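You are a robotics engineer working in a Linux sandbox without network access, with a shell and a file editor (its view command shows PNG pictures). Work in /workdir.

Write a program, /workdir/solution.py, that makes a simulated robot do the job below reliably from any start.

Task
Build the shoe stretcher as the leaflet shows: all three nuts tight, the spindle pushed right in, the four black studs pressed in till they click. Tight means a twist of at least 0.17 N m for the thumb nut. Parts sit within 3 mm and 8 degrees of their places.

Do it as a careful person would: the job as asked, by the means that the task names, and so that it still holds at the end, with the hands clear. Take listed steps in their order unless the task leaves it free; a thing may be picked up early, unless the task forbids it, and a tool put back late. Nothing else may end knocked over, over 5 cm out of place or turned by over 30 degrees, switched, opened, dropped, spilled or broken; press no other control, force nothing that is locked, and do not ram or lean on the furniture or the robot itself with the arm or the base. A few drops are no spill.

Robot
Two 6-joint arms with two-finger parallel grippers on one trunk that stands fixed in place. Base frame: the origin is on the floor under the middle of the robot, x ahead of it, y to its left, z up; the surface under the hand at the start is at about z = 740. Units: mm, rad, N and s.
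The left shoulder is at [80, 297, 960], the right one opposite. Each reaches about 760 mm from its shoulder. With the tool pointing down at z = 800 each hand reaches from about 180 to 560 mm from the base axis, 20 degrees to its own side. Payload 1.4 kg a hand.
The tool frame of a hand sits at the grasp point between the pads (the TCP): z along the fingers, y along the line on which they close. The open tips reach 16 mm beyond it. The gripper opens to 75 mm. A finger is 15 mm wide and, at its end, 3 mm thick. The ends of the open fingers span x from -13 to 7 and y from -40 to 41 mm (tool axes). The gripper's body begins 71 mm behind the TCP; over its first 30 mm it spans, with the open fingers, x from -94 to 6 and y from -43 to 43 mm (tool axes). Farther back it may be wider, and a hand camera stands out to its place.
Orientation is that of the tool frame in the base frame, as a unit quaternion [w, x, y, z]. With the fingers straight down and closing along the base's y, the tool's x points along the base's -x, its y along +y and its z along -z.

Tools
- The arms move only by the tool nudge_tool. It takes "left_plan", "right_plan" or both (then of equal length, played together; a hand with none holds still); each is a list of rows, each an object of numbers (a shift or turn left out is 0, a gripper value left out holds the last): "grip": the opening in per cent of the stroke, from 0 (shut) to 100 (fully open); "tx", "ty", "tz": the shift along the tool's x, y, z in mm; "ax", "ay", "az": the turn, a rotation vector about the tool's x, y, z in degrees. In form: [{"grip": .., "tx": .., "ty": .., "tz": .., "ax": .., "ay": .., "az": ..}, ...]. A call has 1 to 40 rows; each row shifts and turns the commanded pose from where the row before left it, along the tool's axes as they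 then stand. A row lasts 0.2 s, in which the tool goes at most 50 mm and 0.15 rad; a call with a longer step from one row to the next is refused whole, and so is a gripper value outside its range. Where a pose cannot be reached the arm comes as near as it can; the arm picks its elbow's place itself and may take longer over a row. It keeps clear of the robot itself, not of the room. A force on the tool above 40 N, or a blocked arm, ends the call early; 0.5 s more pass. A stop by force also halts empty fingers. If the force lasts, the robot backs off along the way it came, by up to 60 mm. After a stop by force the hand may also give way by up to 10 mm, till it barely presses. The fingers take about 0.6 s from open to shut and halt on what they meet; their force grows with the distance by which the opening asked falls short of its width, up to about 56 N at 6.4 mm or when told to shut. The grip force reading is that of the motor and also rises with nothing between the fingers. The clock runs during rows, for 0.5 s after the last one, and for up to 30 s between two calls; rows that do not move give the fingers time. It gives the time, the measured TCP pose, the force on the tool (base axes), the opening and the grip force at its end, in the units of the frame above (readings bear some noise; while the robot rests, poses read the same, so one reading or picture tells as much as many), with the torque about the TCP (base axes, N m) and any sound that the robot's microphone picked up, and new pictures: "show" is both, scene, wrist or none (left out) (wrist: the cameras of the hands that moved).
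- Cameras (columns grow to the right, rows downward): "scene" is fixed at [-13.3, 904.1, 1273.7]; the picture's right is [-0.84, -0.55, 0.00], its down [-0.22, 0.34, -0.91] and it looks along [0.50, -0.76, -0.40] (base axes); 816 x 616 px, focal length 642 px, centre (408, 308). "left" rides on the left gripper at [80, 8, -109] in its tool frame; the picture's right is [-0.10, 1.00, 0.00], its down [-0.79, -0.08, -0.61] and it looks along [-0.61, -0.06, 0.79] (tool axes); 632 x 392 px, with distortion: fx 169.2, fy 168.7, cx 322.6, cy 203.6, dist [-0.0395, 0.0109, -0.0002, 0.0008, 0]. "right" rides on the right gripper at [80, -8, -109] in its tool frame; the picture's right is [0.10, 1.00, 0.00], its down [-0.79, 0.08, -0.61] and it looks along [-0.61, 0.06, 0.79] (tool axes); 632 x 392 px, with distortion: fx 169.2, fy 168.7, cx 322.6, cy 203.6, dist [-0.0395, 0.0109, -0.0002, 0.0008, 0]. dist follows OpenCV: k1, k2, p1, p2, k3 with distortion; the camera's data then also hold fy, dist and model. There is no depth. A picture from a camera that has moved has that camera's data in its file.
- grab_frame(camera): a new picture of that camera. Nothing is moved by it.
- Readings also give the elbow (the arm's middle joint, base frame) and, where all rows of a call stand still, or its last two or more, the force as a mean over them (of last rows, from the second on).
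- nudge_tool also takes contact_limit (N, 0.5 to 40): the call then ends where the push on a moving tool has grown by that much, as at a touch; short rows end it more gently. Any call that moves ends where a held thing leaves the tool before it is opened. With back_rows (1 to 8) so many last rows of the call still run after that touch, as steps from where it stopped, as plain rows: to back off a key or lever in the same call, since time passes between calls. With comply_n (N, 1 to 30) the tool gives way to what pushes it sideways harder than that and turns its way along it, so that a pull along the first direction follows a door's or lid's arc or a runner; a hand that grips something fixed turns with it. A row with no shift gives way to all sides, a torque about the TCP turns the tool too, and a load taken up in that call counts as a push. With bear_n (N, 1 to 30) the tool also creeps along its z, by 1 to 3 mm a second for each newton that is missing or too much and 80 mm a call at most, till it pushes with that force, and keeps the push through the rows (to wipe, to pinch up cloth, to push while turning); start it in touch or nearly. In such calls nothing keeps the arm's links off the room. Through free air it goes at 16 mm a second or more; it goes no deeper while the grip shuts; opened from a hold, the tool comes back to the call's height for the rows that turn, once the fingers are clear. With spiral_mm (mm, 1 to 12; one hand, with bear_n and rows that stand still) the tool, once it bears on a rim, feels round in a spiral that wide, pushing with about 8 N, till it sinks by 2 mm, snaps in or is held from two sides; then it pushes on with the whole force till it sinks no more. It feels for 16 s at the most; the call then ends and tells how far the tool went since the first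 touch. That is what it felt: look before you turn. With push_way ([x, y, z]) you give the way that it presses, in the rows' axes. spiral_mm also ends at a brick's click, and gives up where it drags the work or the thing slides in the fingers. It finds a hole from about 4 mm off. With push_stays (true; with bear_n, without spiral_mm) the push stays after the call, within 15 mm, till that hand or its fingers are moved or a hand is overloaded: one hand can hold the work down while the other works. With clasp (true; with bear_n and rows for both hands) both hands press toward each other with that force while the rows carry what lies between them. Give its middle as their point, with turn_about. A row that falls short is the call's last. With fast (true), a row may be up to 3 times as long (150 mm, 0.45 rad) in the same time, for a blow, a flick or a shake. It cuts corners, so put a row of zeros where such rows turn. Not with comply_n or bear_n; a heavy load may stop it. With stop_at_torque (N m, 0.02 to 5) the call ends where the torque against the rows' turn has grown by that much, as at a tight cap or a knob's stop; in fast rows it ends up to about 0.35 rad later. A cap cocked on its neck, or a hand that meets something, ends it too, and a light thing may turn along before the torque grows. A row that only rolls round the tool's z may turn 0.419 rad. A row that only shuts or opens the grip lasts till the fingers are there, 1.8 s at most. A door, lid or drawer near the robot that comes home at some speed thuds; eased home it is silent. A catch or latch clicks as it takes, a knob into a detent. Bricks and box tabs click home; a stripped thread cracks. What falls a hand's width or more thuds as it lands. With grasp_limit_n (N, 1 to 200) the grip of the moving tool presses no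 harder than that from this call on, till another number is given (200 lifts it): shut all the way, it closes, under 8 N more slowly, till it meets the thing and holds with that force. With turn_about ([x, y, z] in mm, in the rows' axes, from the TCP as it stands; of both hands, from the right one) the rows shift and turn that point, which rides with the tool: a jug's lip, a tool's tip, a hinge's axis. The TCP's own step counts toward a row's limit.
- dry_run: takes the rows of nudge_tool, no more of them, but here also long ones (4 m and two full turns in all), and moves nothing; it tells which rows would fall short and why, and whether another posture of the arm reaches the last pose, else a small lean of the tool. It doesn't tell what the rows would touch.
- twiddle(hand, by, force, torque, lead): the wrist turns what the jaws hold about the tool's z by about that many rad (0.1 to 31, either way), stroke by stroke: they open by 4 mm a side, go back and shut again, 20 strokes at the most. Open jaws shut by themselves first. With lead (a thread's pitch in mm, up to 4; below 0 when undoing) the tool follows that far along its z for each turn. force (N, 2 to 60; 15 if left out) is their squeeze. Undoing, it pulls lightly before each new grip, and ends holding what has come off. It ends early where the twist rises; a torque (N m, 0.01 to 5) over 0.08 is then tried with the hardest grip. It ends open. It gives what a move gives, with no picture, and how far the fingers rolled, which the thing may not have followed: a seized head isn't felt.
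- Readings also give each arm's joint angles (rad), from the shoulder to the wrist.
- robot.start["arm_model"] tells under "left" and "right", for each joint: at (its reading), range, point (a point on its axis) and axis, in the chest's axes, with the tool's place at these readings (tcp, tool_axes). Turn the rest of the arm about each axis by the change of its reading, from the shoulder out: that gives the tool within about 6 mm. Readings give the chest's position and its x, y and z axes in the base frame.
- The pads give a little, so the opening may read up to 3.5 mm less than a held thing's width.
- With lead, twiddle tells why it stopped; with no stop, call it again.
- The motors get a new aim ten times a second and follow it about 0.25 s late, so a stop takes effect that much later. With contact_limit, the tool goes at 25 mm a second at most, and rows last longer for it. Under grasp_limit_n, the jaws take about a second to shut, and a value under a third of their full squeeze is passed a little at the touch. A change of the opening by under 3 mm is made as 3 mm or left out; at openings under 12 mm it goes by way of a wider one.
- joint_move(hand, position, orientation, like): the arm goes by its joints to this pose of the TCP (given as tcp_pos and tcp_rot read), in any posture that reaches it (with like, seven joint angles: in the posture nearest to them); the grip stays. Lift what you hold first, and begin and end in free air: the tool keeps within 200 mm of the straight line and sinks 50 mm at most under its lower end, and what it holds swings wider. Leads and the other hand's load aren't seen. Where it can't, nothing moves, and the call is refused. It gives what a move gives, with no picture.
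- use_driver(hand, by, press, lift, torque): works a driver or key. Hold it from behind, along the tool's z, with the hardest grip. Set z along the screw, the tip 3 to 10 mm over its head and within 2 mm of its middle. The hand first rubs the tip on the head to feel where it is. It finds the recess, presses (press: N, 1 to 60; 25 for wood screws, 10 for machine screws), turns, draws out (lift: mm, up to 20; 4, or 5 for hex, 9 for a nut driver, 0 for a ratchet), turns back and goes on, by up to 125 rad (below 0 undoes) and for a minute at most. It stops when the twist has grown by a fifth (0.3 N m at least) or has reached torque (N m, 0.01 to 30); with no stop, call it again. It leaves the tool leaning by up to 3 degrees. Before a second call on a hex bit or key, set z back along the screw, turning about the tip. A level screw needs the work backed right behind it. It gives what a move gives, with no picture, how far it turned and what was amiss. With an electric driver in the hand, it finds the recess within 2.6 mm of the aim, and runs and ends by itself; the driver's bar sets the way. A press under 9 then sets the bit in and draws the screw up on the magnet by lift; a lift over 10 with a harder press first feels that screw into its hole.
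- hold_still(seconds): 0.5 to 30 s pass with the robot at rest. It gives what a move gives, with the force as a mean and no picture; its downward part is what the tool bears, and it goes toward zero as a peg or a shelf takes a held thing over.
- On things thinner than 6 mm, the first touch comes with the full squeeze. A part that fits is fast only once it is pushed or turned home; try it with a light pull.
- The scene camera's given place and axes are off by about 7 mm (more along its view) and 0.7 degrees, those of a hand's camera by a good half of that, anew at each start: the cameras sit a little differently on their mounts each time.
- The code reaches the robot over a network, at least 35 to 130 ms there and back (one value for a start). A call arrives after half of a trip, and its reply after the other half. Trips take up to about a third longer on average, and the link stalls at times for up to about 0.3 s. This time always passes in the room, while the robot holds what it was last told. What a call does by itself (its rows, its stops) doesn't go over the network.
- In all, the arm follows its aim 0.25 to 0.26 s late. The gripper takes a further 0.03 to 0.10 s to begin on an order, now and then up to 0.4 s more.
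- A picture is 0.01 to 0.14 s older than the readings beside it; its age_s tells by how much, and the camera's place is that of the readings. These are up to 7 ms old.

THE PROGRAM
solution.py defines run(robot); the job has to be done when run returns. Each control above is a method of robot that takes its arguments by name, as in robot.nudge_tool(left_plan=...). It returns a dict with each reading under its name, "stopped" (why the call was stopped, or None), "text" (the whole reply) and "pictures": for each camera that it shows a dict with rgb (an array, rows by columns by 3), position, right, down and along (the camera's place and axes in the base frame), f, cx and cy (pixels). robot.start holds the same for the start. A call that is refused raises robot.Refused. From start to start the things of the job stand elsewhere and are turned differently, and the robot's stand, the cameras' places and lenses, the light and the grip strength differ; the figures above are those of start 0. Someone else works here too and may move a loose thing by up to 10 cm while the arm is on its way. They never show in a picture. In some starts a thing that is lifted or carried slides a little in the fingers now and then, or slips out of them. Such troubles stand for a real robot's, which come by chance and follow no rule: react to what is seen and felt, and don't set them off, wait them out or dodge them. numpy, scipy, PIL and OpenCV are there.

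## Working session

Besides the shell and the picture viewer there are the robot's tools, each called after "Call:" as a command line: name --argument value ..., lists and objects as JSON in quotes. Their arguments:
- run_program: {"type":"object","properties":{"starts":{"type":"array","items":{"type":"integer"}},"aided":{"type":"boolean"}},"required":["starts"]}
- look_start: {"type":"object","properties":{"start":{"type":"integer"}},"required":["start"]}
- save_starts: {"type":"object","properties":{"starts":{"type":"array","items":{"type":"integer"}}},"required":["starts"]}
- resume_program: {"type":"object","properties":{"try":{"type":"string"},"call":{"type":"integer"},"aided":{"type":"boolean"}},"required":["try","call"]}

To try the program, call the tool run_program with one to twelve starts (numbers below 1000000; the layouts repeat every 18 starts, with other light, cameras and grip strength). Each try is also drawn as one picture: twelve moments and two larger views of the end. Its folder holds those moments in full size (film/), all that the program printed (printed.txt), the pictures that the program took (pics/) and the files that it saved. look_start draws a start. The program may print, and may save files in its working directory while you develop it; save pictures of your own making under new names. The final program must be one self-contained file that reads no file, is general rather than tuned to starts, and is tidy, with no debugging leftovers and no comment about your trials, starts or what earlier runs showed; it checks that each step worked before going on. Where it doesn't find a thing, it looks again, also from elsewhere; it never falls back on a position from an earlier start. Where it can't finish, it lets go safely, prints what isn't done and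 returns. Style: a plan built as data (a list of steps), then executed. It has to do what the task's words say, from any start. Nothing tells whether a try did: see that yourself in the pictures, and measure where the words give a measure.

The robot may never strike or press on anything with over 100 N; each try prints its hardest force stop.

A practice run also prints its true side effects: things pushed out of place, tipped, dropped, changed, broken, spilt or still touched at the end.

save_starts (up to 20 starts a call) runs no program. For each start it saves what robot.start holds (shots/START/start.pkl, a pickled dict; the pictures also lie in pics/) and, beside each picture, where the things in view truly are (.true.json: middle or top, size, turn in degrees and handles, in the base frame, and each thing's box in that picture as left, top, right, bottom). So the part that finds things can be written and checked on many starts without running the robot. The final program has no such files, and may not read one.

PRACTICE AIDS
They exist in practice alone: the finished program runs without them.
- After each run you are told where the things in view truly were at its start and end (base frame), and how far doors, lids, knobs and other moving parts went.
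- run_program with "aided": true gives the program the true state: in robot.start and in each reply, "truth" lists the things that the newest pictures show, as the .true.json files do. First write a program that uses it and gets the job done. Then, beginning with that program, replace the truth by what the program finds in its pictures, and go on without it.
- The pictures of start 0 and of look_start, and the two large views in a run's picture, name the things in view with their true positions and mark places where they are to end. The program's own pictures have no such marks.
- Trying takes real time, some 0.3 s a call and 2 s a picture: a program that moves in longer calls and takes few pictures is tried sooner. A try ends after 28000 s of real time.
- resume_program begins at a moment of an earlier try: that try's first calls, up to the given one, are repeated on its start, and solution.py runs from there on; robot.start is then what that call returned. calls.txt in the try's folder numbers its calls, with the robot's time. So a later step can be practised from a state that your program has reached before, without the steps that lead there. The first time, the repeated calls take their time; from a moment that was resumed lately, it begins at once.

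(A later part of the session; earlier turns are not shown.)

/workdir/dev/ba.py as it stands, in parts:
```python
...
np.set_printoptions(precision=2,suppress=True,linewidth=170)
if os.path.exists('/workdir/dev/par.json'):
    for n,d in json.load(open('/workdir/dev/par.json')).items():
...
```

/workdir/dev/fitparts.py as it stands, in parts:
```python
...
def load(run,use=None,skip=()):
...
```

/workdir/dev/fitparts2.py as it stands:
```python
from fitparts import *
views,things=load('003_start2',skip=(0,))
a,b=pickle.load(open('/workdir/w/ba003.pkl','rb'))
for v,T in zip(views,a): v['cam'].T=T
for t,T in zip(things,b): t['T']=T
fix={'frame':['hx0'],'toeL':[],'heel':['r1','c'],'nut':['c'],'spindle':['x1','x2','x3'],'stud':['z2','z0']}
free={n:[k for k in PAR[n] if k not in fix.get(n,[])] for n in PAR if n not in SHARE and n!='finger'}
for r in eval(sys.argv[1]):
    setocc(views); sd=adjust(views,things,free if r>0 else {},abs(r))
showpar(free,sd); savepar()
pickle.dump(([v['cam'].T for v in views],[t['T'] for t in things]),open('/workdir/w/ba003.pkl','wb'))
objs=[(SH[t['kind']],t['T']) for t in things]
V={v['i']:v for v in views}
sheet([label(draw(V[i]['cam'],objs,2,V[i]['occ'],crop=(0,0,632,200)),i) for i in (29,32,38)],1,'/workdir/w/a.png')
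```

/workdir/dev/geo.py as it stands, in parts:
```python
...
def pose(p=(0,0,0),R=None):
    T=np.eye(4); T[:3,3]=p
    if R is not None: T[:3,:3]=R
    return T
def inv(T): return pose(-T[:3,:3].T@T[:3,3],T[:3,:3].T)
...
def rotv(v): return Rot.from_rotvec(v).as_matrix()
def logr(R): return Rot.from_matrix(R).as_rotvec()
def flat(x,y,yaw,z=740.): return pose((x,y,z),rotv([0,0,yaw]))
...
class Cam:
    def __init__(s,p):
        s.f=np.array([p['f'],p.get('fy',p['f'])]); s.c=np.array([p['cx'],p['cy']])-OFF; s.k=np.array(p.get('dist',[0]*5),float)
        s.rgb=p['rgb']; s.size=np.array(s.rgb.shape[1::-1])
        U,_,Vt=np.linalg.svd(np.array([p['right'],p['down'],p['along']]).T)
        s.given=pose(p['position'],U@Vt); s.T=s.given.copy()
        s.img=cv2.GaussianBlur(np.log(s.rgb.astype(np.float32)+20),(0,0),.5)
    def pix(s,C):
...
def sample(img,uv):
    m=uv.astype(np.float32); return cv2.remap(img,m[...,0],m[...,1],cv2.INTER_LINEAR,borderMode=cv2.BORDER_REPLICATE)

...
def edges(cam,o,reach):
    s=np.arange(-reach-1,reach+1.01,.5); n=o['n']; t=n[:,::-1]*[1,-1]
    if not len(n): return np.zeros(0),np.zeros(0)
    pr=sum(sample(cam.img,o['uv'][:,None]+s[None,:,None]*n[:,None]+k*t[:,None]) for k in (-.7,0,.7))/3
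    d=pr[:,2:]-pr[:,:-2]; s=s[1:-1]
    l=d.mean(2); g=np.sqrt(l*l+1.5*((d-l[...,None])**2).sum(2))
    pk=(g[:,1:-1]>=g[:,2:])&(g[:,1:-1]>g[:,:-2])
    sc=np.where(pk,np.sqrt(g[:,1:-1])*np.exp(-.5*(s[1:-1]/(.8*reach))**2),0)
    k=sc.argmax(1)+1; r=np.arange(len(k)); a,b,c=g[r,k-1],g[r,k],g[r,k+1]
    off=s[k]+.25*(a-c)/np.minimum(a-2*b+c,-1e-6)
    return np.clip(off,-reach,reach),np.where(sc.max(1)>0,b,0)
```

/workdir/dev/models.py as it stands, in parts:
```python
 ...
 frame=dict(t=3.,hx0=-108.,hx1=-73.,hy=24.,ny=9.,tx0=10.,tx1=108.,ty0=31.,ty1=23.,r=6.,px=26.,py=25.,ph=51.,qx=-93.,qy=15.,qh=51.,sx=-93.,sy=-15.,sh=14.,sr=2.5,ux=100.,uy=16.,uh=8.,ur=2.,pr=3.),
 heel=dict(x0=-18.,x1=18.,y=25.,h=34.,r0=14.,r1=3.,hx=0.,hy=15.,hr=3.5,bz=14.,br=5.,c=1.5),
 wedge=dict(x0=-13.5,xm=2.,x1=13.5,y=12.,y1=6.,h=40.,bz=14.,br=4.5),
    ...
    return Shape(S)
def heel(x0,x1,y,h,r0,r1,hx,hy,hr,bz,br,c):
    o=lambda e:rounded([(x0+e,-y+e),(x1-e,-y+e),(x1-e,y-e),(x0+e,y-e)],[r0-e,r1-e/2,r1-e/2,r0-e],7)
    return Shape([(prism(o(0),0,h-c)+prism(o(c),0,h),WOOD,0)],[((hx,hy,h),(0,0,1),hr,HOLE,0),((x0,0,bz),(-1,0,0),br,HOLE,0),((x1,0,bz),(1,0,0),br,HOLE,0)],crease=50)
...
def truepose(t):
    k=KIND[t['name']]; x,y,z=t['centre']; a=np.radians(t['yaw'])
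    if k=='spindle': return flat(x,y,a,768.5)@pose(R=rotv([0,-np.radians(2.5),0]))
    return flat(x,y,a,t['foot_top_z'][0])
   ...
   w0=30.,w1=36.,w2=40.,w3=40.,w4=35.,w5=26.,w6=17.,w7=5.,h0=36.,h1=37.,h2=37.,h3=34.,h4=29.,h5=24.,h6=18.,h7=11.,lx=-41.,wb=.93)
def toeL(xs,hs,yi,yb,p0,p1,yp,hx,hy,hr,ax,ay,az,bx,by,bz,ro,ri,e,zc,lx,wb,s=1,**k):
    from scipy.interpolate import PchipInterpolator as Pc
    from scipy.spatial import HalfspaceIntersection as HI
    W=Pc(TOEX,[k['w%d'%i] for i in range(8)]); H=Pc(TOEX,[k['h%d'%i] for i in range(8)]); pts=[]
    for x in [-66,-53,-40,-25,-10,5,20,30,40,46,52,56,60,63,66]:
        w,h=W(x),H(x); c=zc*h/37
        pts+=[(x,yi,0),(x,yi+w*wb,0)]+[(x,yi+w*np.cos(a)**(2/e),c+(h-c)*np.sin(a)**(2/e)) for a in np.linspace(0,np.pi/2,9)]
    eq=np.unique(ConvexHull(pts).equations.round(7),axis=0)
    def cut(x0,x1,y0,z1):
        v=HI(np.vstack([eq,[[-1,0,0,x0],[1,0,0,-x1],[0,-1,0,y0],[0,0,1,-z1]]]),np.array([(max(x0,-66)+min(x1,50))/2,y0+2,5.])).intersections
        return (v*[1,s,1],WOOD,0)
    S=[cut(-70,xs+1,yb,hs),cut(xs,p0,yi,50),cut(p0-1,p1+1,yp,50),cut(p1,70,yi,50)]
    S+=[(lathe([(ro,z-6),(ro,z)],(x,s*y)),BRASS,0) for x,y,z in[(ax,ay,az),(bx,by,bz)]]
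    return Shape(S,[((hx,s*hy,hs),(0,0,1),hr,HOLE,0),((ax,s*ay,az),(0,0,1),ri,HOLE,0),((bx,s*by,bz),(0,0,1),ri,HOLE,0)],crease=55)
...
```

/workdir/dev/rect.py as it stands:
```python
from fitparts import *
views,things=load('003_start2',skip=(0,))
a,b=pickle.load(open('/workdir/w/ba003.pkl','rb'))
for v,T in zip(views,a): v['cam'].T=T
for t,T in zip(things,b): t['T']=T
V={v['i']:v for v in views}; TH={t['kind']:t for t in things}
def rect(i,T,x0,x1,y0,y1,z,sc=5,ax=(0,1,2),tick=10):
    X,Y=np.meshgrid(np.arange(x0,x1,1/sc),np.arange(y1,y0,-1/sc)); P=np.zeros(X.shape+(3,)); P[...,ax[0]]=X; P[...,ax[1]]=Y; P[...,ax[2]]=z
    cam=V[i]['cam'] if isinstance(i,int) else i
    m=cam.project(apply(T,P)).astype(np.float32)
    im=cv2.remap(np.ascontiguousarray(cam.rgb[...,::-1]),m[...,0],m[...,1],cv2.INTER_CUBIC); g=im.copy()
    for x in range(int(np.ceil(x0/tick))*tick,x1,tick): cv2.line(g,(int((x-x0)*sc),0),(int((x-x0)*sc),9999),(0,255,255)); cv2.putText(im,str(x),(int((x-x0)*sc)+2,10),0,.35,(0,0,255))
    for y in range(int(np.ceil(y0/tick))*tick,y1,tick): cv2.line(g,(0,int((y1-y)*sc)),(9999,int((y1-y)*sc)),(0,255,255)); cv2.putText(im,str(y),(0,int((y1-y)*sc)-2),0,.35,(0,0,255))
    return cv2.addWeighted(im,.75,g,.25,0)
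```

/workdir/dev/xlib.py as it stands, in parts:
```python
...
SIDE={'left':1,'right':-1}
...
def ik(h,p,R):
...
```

View /workdir/w/a.png

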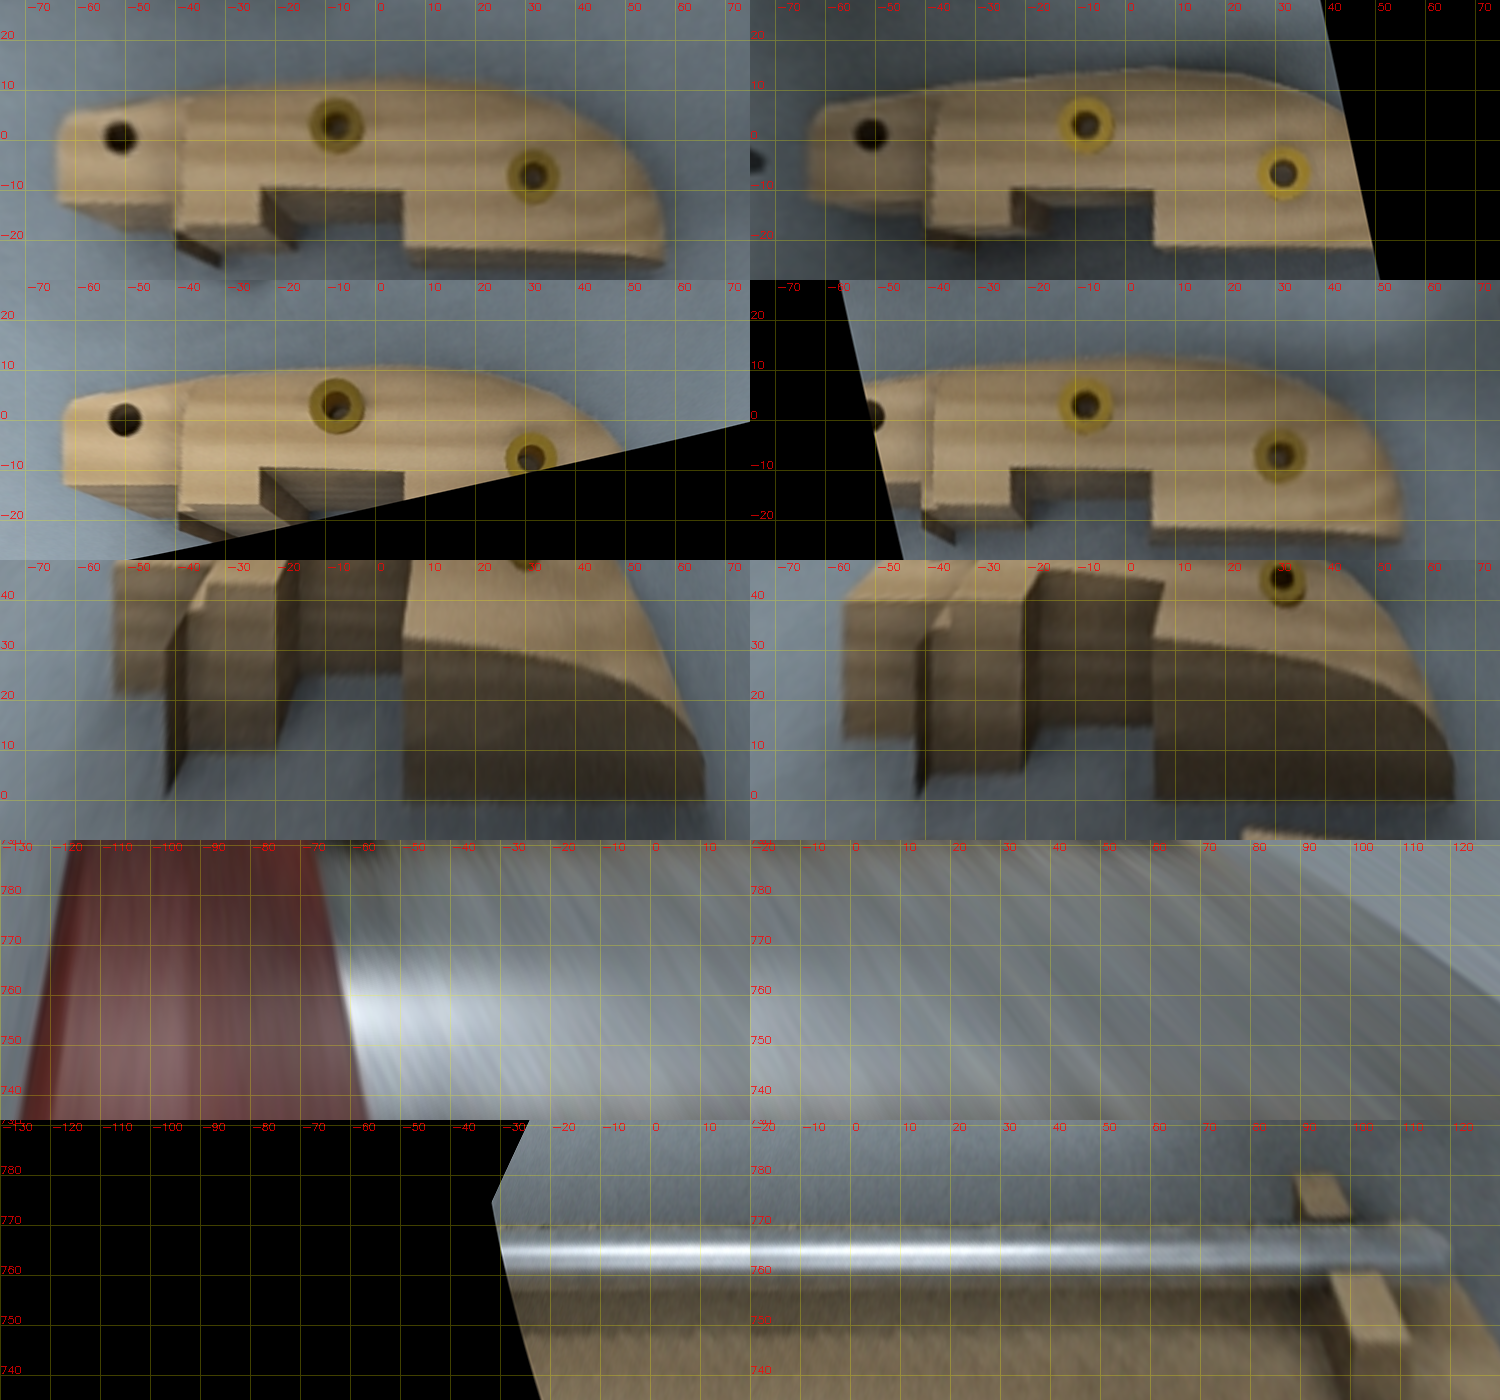

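```bash
cd /workdir/dev; export OMP_NUM_THREADS=1 OPENBLAS_NUM_THREADS=1; python3 - <<'EOF'
import json,pickle,numpy as np
s=open('models.py').read()
s=s.replace("cut(xs,p0,yi,50)","cut(xs,p0,ym,50)").replace("zc,lx,wb,s=1","zc,ym,wb,s=1").replace("lx=-41.","ym=-17.")
s=s.replace("r0=14.,r1=3.","r0=14.,r2=14.,r1=3.").replace("y,h,r0,r1,hx","y,h,r0,r2,r1,hx").replace("r1-e/2,r0-e],7","r1-e/2,r2-e],7")
s=s.replace("flat(x,y,a,768.5)@pose(R=rotv([0,-np.radians(2.5),0]))","flat(x,y,a,764.)")
open('models.py','w').write(s)
s=open('geo.py').read()
s=s.replace("s.img=cv2.GaussianBlur(np.log(s.rgb.astype(np.float32)+20),(0,0),.5)","s.lin=cv2.GaussianBlur(s.rgb.astype(np.float32)+20,(0,0),.5); s.img=np.log(s.lin)")
s=s.replace("pr=sum(sample(cam.img,","pr=sum(sample(cam.lin,")
s=s.replace("""    d=pr[:,2:]-pr[:,:-2]; s=s[1:-1]
""","""    d=(pr[:,2:]-pr[:,:-2])/pr.mean(1,keepdims=True); s=s[1:-1]
""")
open('geo.py','w').write(s)
p=json.load(open('par.json'))
p['toeL'].update(ax=-8,ay=3,az=35,bx=32,by=-7,bz=32,p0=-23,p1=6,xs=-40,zc=6,e=3.5); p['spindle']['r']=4; p['heel'].update(r0=10,r2=16)
json.dump(p,open('par.json','w'))
import sys; sys.path.insert(0,'.')
from geo import *
a,b=pickle.load(open('/workdir/w/ba003.pkl','rb'))
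for i,T in enumerate(b):
    if abs(T[0,3]-462.6)<1 and abs(T[1,3]-175.7)<1: b[i]=flat(463,175,np.radians(-83),764)
pickle.dump((a,b),open('/workdir/w/ba003.pkl','wb'))
EOF
python3 fitfinger2.py | tail -3; time python3 fitparts2.py "(3,3,3,2,2,2,1.5,1.5,1.5)" | tail -13
```

```text
reach 1.5 {'finger': 0.08, 'fingerM': 0.09}
finger xt=6.92(±0.5) xb=7.01(±0.5) a0=-5.48(±0.6) a1=-26.30(±0.6) a2=-63.92(±1.9) o0=2.32 z1=-11.62(±0.3) o1=6.99 z2=-44.54(±1.6) o2=20.73(±0.7) o3=26.01(±0.5) i2=5.33(±0.7) i1=-0.00
[ 0.04 -0.02  1.26] [3.34 2.24 3.63] [-5.6  -1.89  7.5 ]
reach 1.5 {'frame': 0.14, 'toeL': 0.15, 'toeR': 0.16, 'bearing': 0.2, 'wedge': 0.17, 'heel': 0.16, 'link': 0.21, 'spindle': 0.27, 'nut': 0.18, 'board': 0.1, 'stud': 0.12, 'block': 0.1}
reach 1.5 {'frame': 0.14, 'toeL': 0.15, 'toeR': 0.16, 'bearing': 0.2, 'wedge': 0.17, 'heel': 0.16, 'link': 0.21, 'spindle': 0.27, 'nut': 0.17, 'board': 0.1, 'stud': 0.12, 'block': 0.1}
frame t=3.46 hx1=-73.23 hy=23.90 ny=8.94 tx0=9.87 tx1=107.67 ty0=30.93 ty1=23.92 r=5.93 px=26.82 py=24.02 ph=50.63 qx=-90.16 qy=13.51 qh=49.81 sx=-90.15 sy=-13.45 sh=14.91 sr=2.44 ux=97.76 uy=16.01 uh=8.91 ur=2.48 pr=2.88
heel x0=-17.15(±0.4) x1=18.10(±0.4) y=24.58 h=33.11 r0=8.20(±0.2) r2=17.37(±0.2) hx=2.46(±0.4) hy=13.43 hr=3.31 bz=14.24(±0.3) br=4.08(±0.2)
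wedge x0=-13.68(±0.4) xm=1.75(±0.4) x1=12.82(±0.4) y=11.80 y1=5.90 h=39.11 bz=14.00(±2.0) br=4.50(±2.0)
bearing x=10.82 y=9.76 h=29.56 bz=14.34 br=4.49
link x=11.82 y=31.91 h=3.49 hy=23.95 hr=3.55
nut r=11.25 h=13.54 z=4.13 rb=7.32 hr=3.12
stud r=7.82 z1=15.05(±0.2) h=19.66(±0.5) r2=6.30 r3=4.11(±1.1)
board x=119.87 y=64.84 h=7.14
block x=74.98 y=19.85 h=13.24
spindle r=3.85 tip=120.21(±0.3) c=2.53(±0.3) x0=-57.44(±0.2) r0=7.89 r1=8.70 r2=12.31 r3=11.86 x4=-119.73(±0.2) r4=6.87(±0.2)
toeL xs=-38.26 hs=30.82 yi=-20.94(±0.2) yb=-11.47(±0.2) p0=-22.84 p1=5.52 yp=-9.46(±0.2) hx=-52.93 hy=2.14(±0.2) hr=3.35 ax=-7.95 ay=3.11(±0.2) az=34.92 bx=32.06 by=-5.88(±0.2) bz=30.29 ro=5.50 ri=2.83 e=4.08 zc=2.55 w0=30.23 w1=36.37 w2=39.61 w3=40.78 w4=35.35 w5=29.25 w6=21.73(±0.2) w7=10.06(±0.7) h0=34.95(±0.2) h1=36.97 h2=35.10 h3=31.13 h4=27.61 h5=23.07 h6=17.87 h7=8.60(±0.3) ym=-16.97(±0.2) wb=0.94
real	3m9.985s
user	3m9.196s
sys	0m0.673s
```

```bash
cd /workdir/dev
export OMP_NUM_THREADS=1; cat > armerr.py <<'EOF'
from rect import *
from xlib import *
from scipy.optimize import least_squares
D={h:[] for h in SIDE}
for v in views:
    r,h=v['r'],v['h']; Tt=v['cam'].T@inv(v['E']); Tr=v['T0']@inv(v['E']); q=ik(h,Tr[:3,3],Tr[:3,:3])
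    e=np.degrees(logr(Tt[:3,:3]@Tr[:3,:3].T)); dq=ik(h,Tt[:3,3],Tt[:3,:3])-q
    D[h].append((q,Tt,Tr))
    print(v['i'],h[0],'rot',e,'pos',Tt[:3,3]-Tr[:3,3],'q',q,'dq',np.degrees(dq))
EOF
python3 armerr.py
```

```text
2 l rot [ 0.56 -1.44 -2.13] pos [ 0.16 -0.15  1.26] q [-0.31  0.26  1.85  1.03  0.01  0.31] dq [-0.77 -1.08  0.84 -0.98  0.96 -1.38]
3 l rot [ 0.58 -1.17 -2.33] pos [ 0.39 -0.1   1.11] q [-0.19  0.34  2.12  0.68  0.    0.19] dq [-0.75 -0.94  0.79 -0.9   0.77 -1.59]
4 l rot [ 0.26 -1.39 -1.96] pos [ 2.88 -1.32 -0.03] q [-0.61  0.22  2.29  0.63  0.   -0.6 ] dq [-0.76 -0.38  0.47 -1.08  1.02 -1.2 ]
5 l rot [ 0.49 -0.86 -2.37] pos [-1.94 -1.02  0.11] q [0.15 0.17 2.35 0.62 0.   0.89] dq [-0.65 -1.01  1.02 -0.95  0.34 -1.73]
6 l rot [ 1.62 -0.57 -1.57] pos [-1.55 -0.61  2.56] q [ 0.16  0.19  2.41  0.02 -0.08 -0.14] dq [-0.71 -1.16  0.96 -0.51  0.88 -1.51]
7 l rot [ 0.82 -2.02 -1.63] pos [1.86 0.68 1.79] q [ 0.08  0.14  2.42  0.43 -0.5  -1.26] dq [-0.22 -1.16  0.91 -1.02  0.43 -1.7 ]
8 l rot [ 1.12 -0.13 -2.09] pos [-2.82 -3.29  2.34] q [0.3  0.19 2.38 0.23 0.41 0.84] dq [-0.89 -1.61  1.72 -1.21  0.56 -1.62]
9 l rot [ 0.47 -0.88 -2.01] pos [0.46 1.11 0.9 ] q [ 0.13  0.5   1.89  0.74  0.   -0.13] dq [-0.23 -0.84  0.92 -1.03  0.33 -1.78]
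10 l rot [ 0.46 -1.26 -2.1 ] pos [ 2.81 -1.1   1.62] q [-0.18  0.27  2.25  0.63 -0.   -1.04] dq [-0.68 -0.85  0.68 -0.99  0.68 -1.43]
11 l rot [ 0.44 -0.5  -2.46] pos [-1.72 -1.24  0.54] q [0.43 0.45 1.98 0.71 0.   0.61] dq [-0.42 -0.8   0.96 -0.81  0.17 -2.05]
12 l rot [ 0.76 -2.23 -1.45] pos [2.48 0.39 1.1 ] q [-0.41 -0.06  2.63  0.2  -0.37 -0.74] dq [-0.66 -0.92  0.72 -1.03  1.18 -1.42]
13 l rot [ 0.09 -2.35 -1.82] pos [ 2.93 -1.88  0.58] q [-0.42 -0.08  2.63  0.54 -0.52 -1.46] dq [-1.01 -1.01  0.58 -1.19  1.   -1.  ]
14 l rot [ 0.75  0.07 -1.92] pos [-2.57 -2.01  2.17] q [-0.12 -0.02  2.58  0.37  0.48  1.13] dq [-1.02 -1.16  0.63  0.14  0.52 -1.17]
15 l rot [ 0.56 -1.41 -2.08] pos [ 2.58  0.29 -0.03] q [-0.5   1.2   0.64  1.29 -0.    0.18] dq [-0.38 -0.97  1.73 -1.75  1.15 -1.72]
16 l rot [ 1.39 -1.01 -1.66] pos [0.35 1.75 0.52] q [-0.52  0.79  1.46  0.47  0.08  0.18] dq [-0.31 -0.36  0.66 -0.65  1.01 -1.94]
17 l rot [ 0.46 -2.29 -1.54] pos [ 2.58 -1.4  -0.5 ] q [-0.64  0.71  1.58  0.58 -0.34 -0.86] dq [-0.55 -0.41  0.92 -1.6   1.39 -1.51]
18 l rot [ 0.67 -1.21 -2.12] pos [-0.54  0.24 -0.22] q [-0.09  0.7   1.59  0.42  0.04  0.1 ] dq [-0.12 -0.91  2.01 -2.33 -0.17 -2.14]
19 l rot [ 0.58 -0.72 -2.39] pos [ 1.28 -0.76  0.3 ] q [-0.08  1.06  0.9   1.18  0.01  0.11] dq [-0.49 -0.52  0.82 -0.98  0.63 -1.9 ]
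20 l rot [ 1.27 -1.47 -2.05] pos [-0.69 -1.79 -0.46] q [-0.42  1.    1.03  0.71  0.18  0.41] dq [-0.68 -1.09  2.52 -2.62  1.07 -2.  ]
21 l rot [ 0.52 -1.39 -2.16] pos [ 2.65 -1.66 -1.35] q [-0.96  0.71  1.51  0.92  0.    0.11] dq [-0.62  0.38 -0.41 -0.36  1.44 -1.54]
22 l rot [ 0.42 -2.42 -1.53] pos [ 3.72 -1.06 -1.53] q [-1.06  0.39  2.07  0.3  -0.2  -0.44] dq [-0.56  0.24  0.11 -0.83  1.79 -1.8 ]
23 l rot [ 1.26 -1.45 -2.01] pos [-0.58 -0.03  0.34] q [-0.91  0.41  2.04  0.32  0.23  0.53] dq [-0.84 -0.13  0.31 -0.5   1.35 -1.85]
24 l rot [ 1.18 -2.   -1.64] pos [ 2.04  0.21 -2.53] q [-0.98  0.92  1.11  0.67  0.02  0.04] dq [-0.47  0.23  0.24 -0.68  1.6  -2.05]
25 l rot [-0.02 -1.39 -2.05] pos [ 2.18 -4.35 -3.41] q [-1.18  1.05  0.85  1.25 -0.01 -1.06] dq [-0.46  0.58 -0.18 -0.95  1.28 -1.58]
26 l rot [ 1.08 -1.83 -1.9 ] pos [ 0.64 -0.83 -1.11] q [-0.8   0.99  0.98  0.74 -0.06 -0.12] dq [-0.58 -0.16  0.66 -0.88  1.33 -2.07]
28 r rot [-0.38  0.4   2.5 ] pos [ 1.78 -3.4  -1.39] q [ 0.7   0.79  1.32  1.03  0.   -0.09] dq [-0.22  0.52 -0.5   0.54 -0.05  2.72]
29 r rot [-0.73  0.45  2.42] pos [ 3.12 -2.24 -2.53] q [1.03 0.48 1.86 0.81 0.   1.15] dq [-0.48  0.61 -0.21  0.46 -0.04  2.9 ]
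30 r rot [-0.47 -0.53  2.67] pos [ 2.07 -1.91 -2.49] q [0.97 0.23 2.2  0.6  0.29 1.19] dq [-0.16  0.59 -0.14  0.51 -0.39  3.02]
31 r rot [-1.59 -0.04  2.99] pos [-0.49 -2.64 -2.23] q [ 0.73  0.3   2.14  0.27 -0.04 -0.1 ] dq [ 0.07  0.51 -0.35  0.75  0.11  3.16]
32 r rot [0.66 0.36 2.69] pos [ 0.71 -1.    0.46] q [ 0.05  0.95  1.09  1.1   0.01 -0.05] dq [-0.11  0.62 -1.2   0.95  0.67  2.79]
33 r rot [-0.62  0.76  2.76] pos [-1.13 -0.79 -0.75] q [ 0.05  0.63  1.71  0.37 -0.01 -0.05] dq [-0.04  0.39 -0.67  1.05  0.61  2.8 ]
34 r rot [0.28 0.54 2.47] pos [ 2.09 -1.2  -0.14] q [0.34 0.59 1.74 0.8  0.01 1.22] dq [-0.37  0.3  -0.53  0.67  0.43  2.84]
35 r rot [ 0.16 -0.64  2.52] pos [ 1.46 -0.49  0.2 ] q [0.19 0.51 1.87 0.67 0.43 1.36] dq [-0.17  0.25 -0.44  0.77  0.25  2.95]
36 r rot [ 0.99 -0.02  2.85] pos [0.31 3.02 1.6 ] q [-0.26  0.6   1.72  0.82  0.   -1.31] dq [ 0.13  0.43 -0.94  0.77  0.95  2.73]
37 r rot [1.21 1.53 2.33] pos [-1.1   1.92  0.08] q [-0.1   0.56  1.79  0.75 -0.43 -1.46] dq [-0.19  0.52 -1.02  1.04  1.13  2.72]
38 r rot [-0.89  0.68  2.46] pos [-0.5  -2.11 -0.72] q [ 0.04  0.46  2.    0.15 -0.02 -0.04] dq [-0.23  0.35 -0.63  0.96  0.58  2.76]
39 r rot [-0.81  0.62  2.63] pos [-0.86 -2.21 -0.25] q [ 0.06  0.68  1.64  0.31 -0.02 -0.06] dq [-0.25  0.24 -0.58  0.96  0.75  2.88]
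40 r rot [0.31 0.49 2.61] pos [ 0.76 -1.72  0.52] q [ 0.2   0.62  1.69  0.84  0.   -0.19] dq [-0.13  0.48 -0.85  0.8   0.37  2.75]
41 r rot [-1.34  0.72  2.49] pos [-1.14 -1.71 -1.4 ] q [ 0.26  0.23  2.4  -0.07 -0.14 -0.22] dq [-0.12  0.31 -0.35  0.7   0.51  2.82]
42 r rot [0.03 0.34 2.43] pos [ 2.45 -1.9   0.51] q [0.52 0.15 2.41 0.57 0.01 0.52] dq [-0.44  0.21 -0.38  0.47  0.22  2.87]
43 r rot [-0.2  -0.43  2.48] pos [ 1.95 -1.57 -0.27] q [ 0.44 -0.09  2.65  0.42  0.25  0.88] dq [-0.33  0.29 -0.22  0.36  0.07  2.93]
45 l rot [ 1.46 -0.83 -1.68] pos [-1.42 -0.15  1.89] q [-0.58  0.21  1.74  0.75  0.28  0.53] dq [-0.75 -0.45  0.33 -0.23  1.12 -1.63]
```

```bash
cd /workdir; ls -la . dev runs w | head -150
```

```text
.:
total 40
drwxr-xr-x  8 agent agent 4096 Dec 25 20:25 .
drwxr-xr-x 22 root  root  4096 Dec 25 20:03 ..
drwxr-xr-x  3 agent agent 4096 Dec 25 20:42 dev
drwxr-xr-x  2 agent agent 4096 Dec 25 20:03 pics
drwxr-xr-x  6 agent agent 4096 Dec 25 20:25 runs
drwxr-xr-x 20 agent agent 4096 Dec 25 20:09 shots
-rw-r--r--  1 agent agent 1334 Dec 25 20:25 solution.py
drwxr-xr-x  3 agent agent 4096 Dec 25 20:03 start0
drwxr-xr-x  2 agent agent 4096 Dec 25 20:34 w

dev:
total 80
drwxr-xr-x 3 agent agent 4096 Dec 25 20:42 .
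drwxr-xr-x 8 agent agent 4096 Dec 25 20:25 ..
drwxr-xr-x 2 agent agent 4096 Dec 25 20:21 __pycache__
-rw-r--r-- 1 agent agent  404 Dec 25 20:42 armerr.py
-rw-r--r-- 1 agent agent 6837 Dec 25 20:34 ba.py
-rw-r--r-- 1 agent agent 1504 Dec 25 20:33 fitfinger.py
-rw-r--r-- 1 agent agent 1209 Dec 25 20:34 fitfinger2.py
-rw-r--r-- 1 agent agent 1590 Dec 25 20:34 fitparts.py
-rw-r--r-- 1 agent agent  816 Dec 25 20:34 fitparts2.py
-rw-r--r-- 1 agent agent 6285 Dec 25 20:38 geo.py
-rw-r--r-- 1 agent agent 1220 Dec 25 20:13 kin0.py
-rw-r--r-- 1 agent agent 6244 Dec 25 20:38 models.py
-rw-r--r-- 1 agent agent 2033 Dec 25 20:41 par.json
-rw-r--r-- 1 agent agent 1054 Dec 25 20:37 rect.py
-rw-r--r-- 1 agent agent 1539 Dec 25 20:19 view.py
-rw-r--r-- 1 agent agent 5328 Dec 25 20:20 xlib.py

runs:
total 24
drwxr-xr-x 6 agent agent 4096 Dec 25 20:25 .
drwxr-xr-x 8 agent agent 4096 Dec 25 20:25 ..
drwxr-xr-x 4 agent agent 4096 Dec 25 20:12 002_start0
drwxr-xr-x 4 agent agent 4096 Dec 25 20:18 003_start2
drwxr-xr-x 4 agent agent 4096 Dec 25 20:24 004_start2
drwxr-xr-x 4 agent agent 4096 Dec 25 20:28 005_start17

w:
total 11216
drwxr-xr-x 2 agent agent    4096 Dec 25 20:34 .
drwxr-xr-x 8 agent agent    4096 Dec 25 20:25 ..
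-rw-r--r-- 1 agent agent 1411528 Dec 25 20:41 a.png
-rw-r--r-- 1 agent agent 2831661 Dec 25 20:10 all0.png
-rw-r--r-- 1 agent agent 2966517 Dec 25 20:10 all1.png
-rw-r--r-- 1 agent agent 2334346 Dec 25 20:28 b.png
-rw-r--r-- 1 agent agent    9568 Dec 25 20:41 ba003.pkl
-rw-r--r-- 1 agent agent   23442 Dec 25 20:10 layouts.txt
-rw-r--r-- 1 agent agent 1884883 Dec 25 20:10 leaf.png
```

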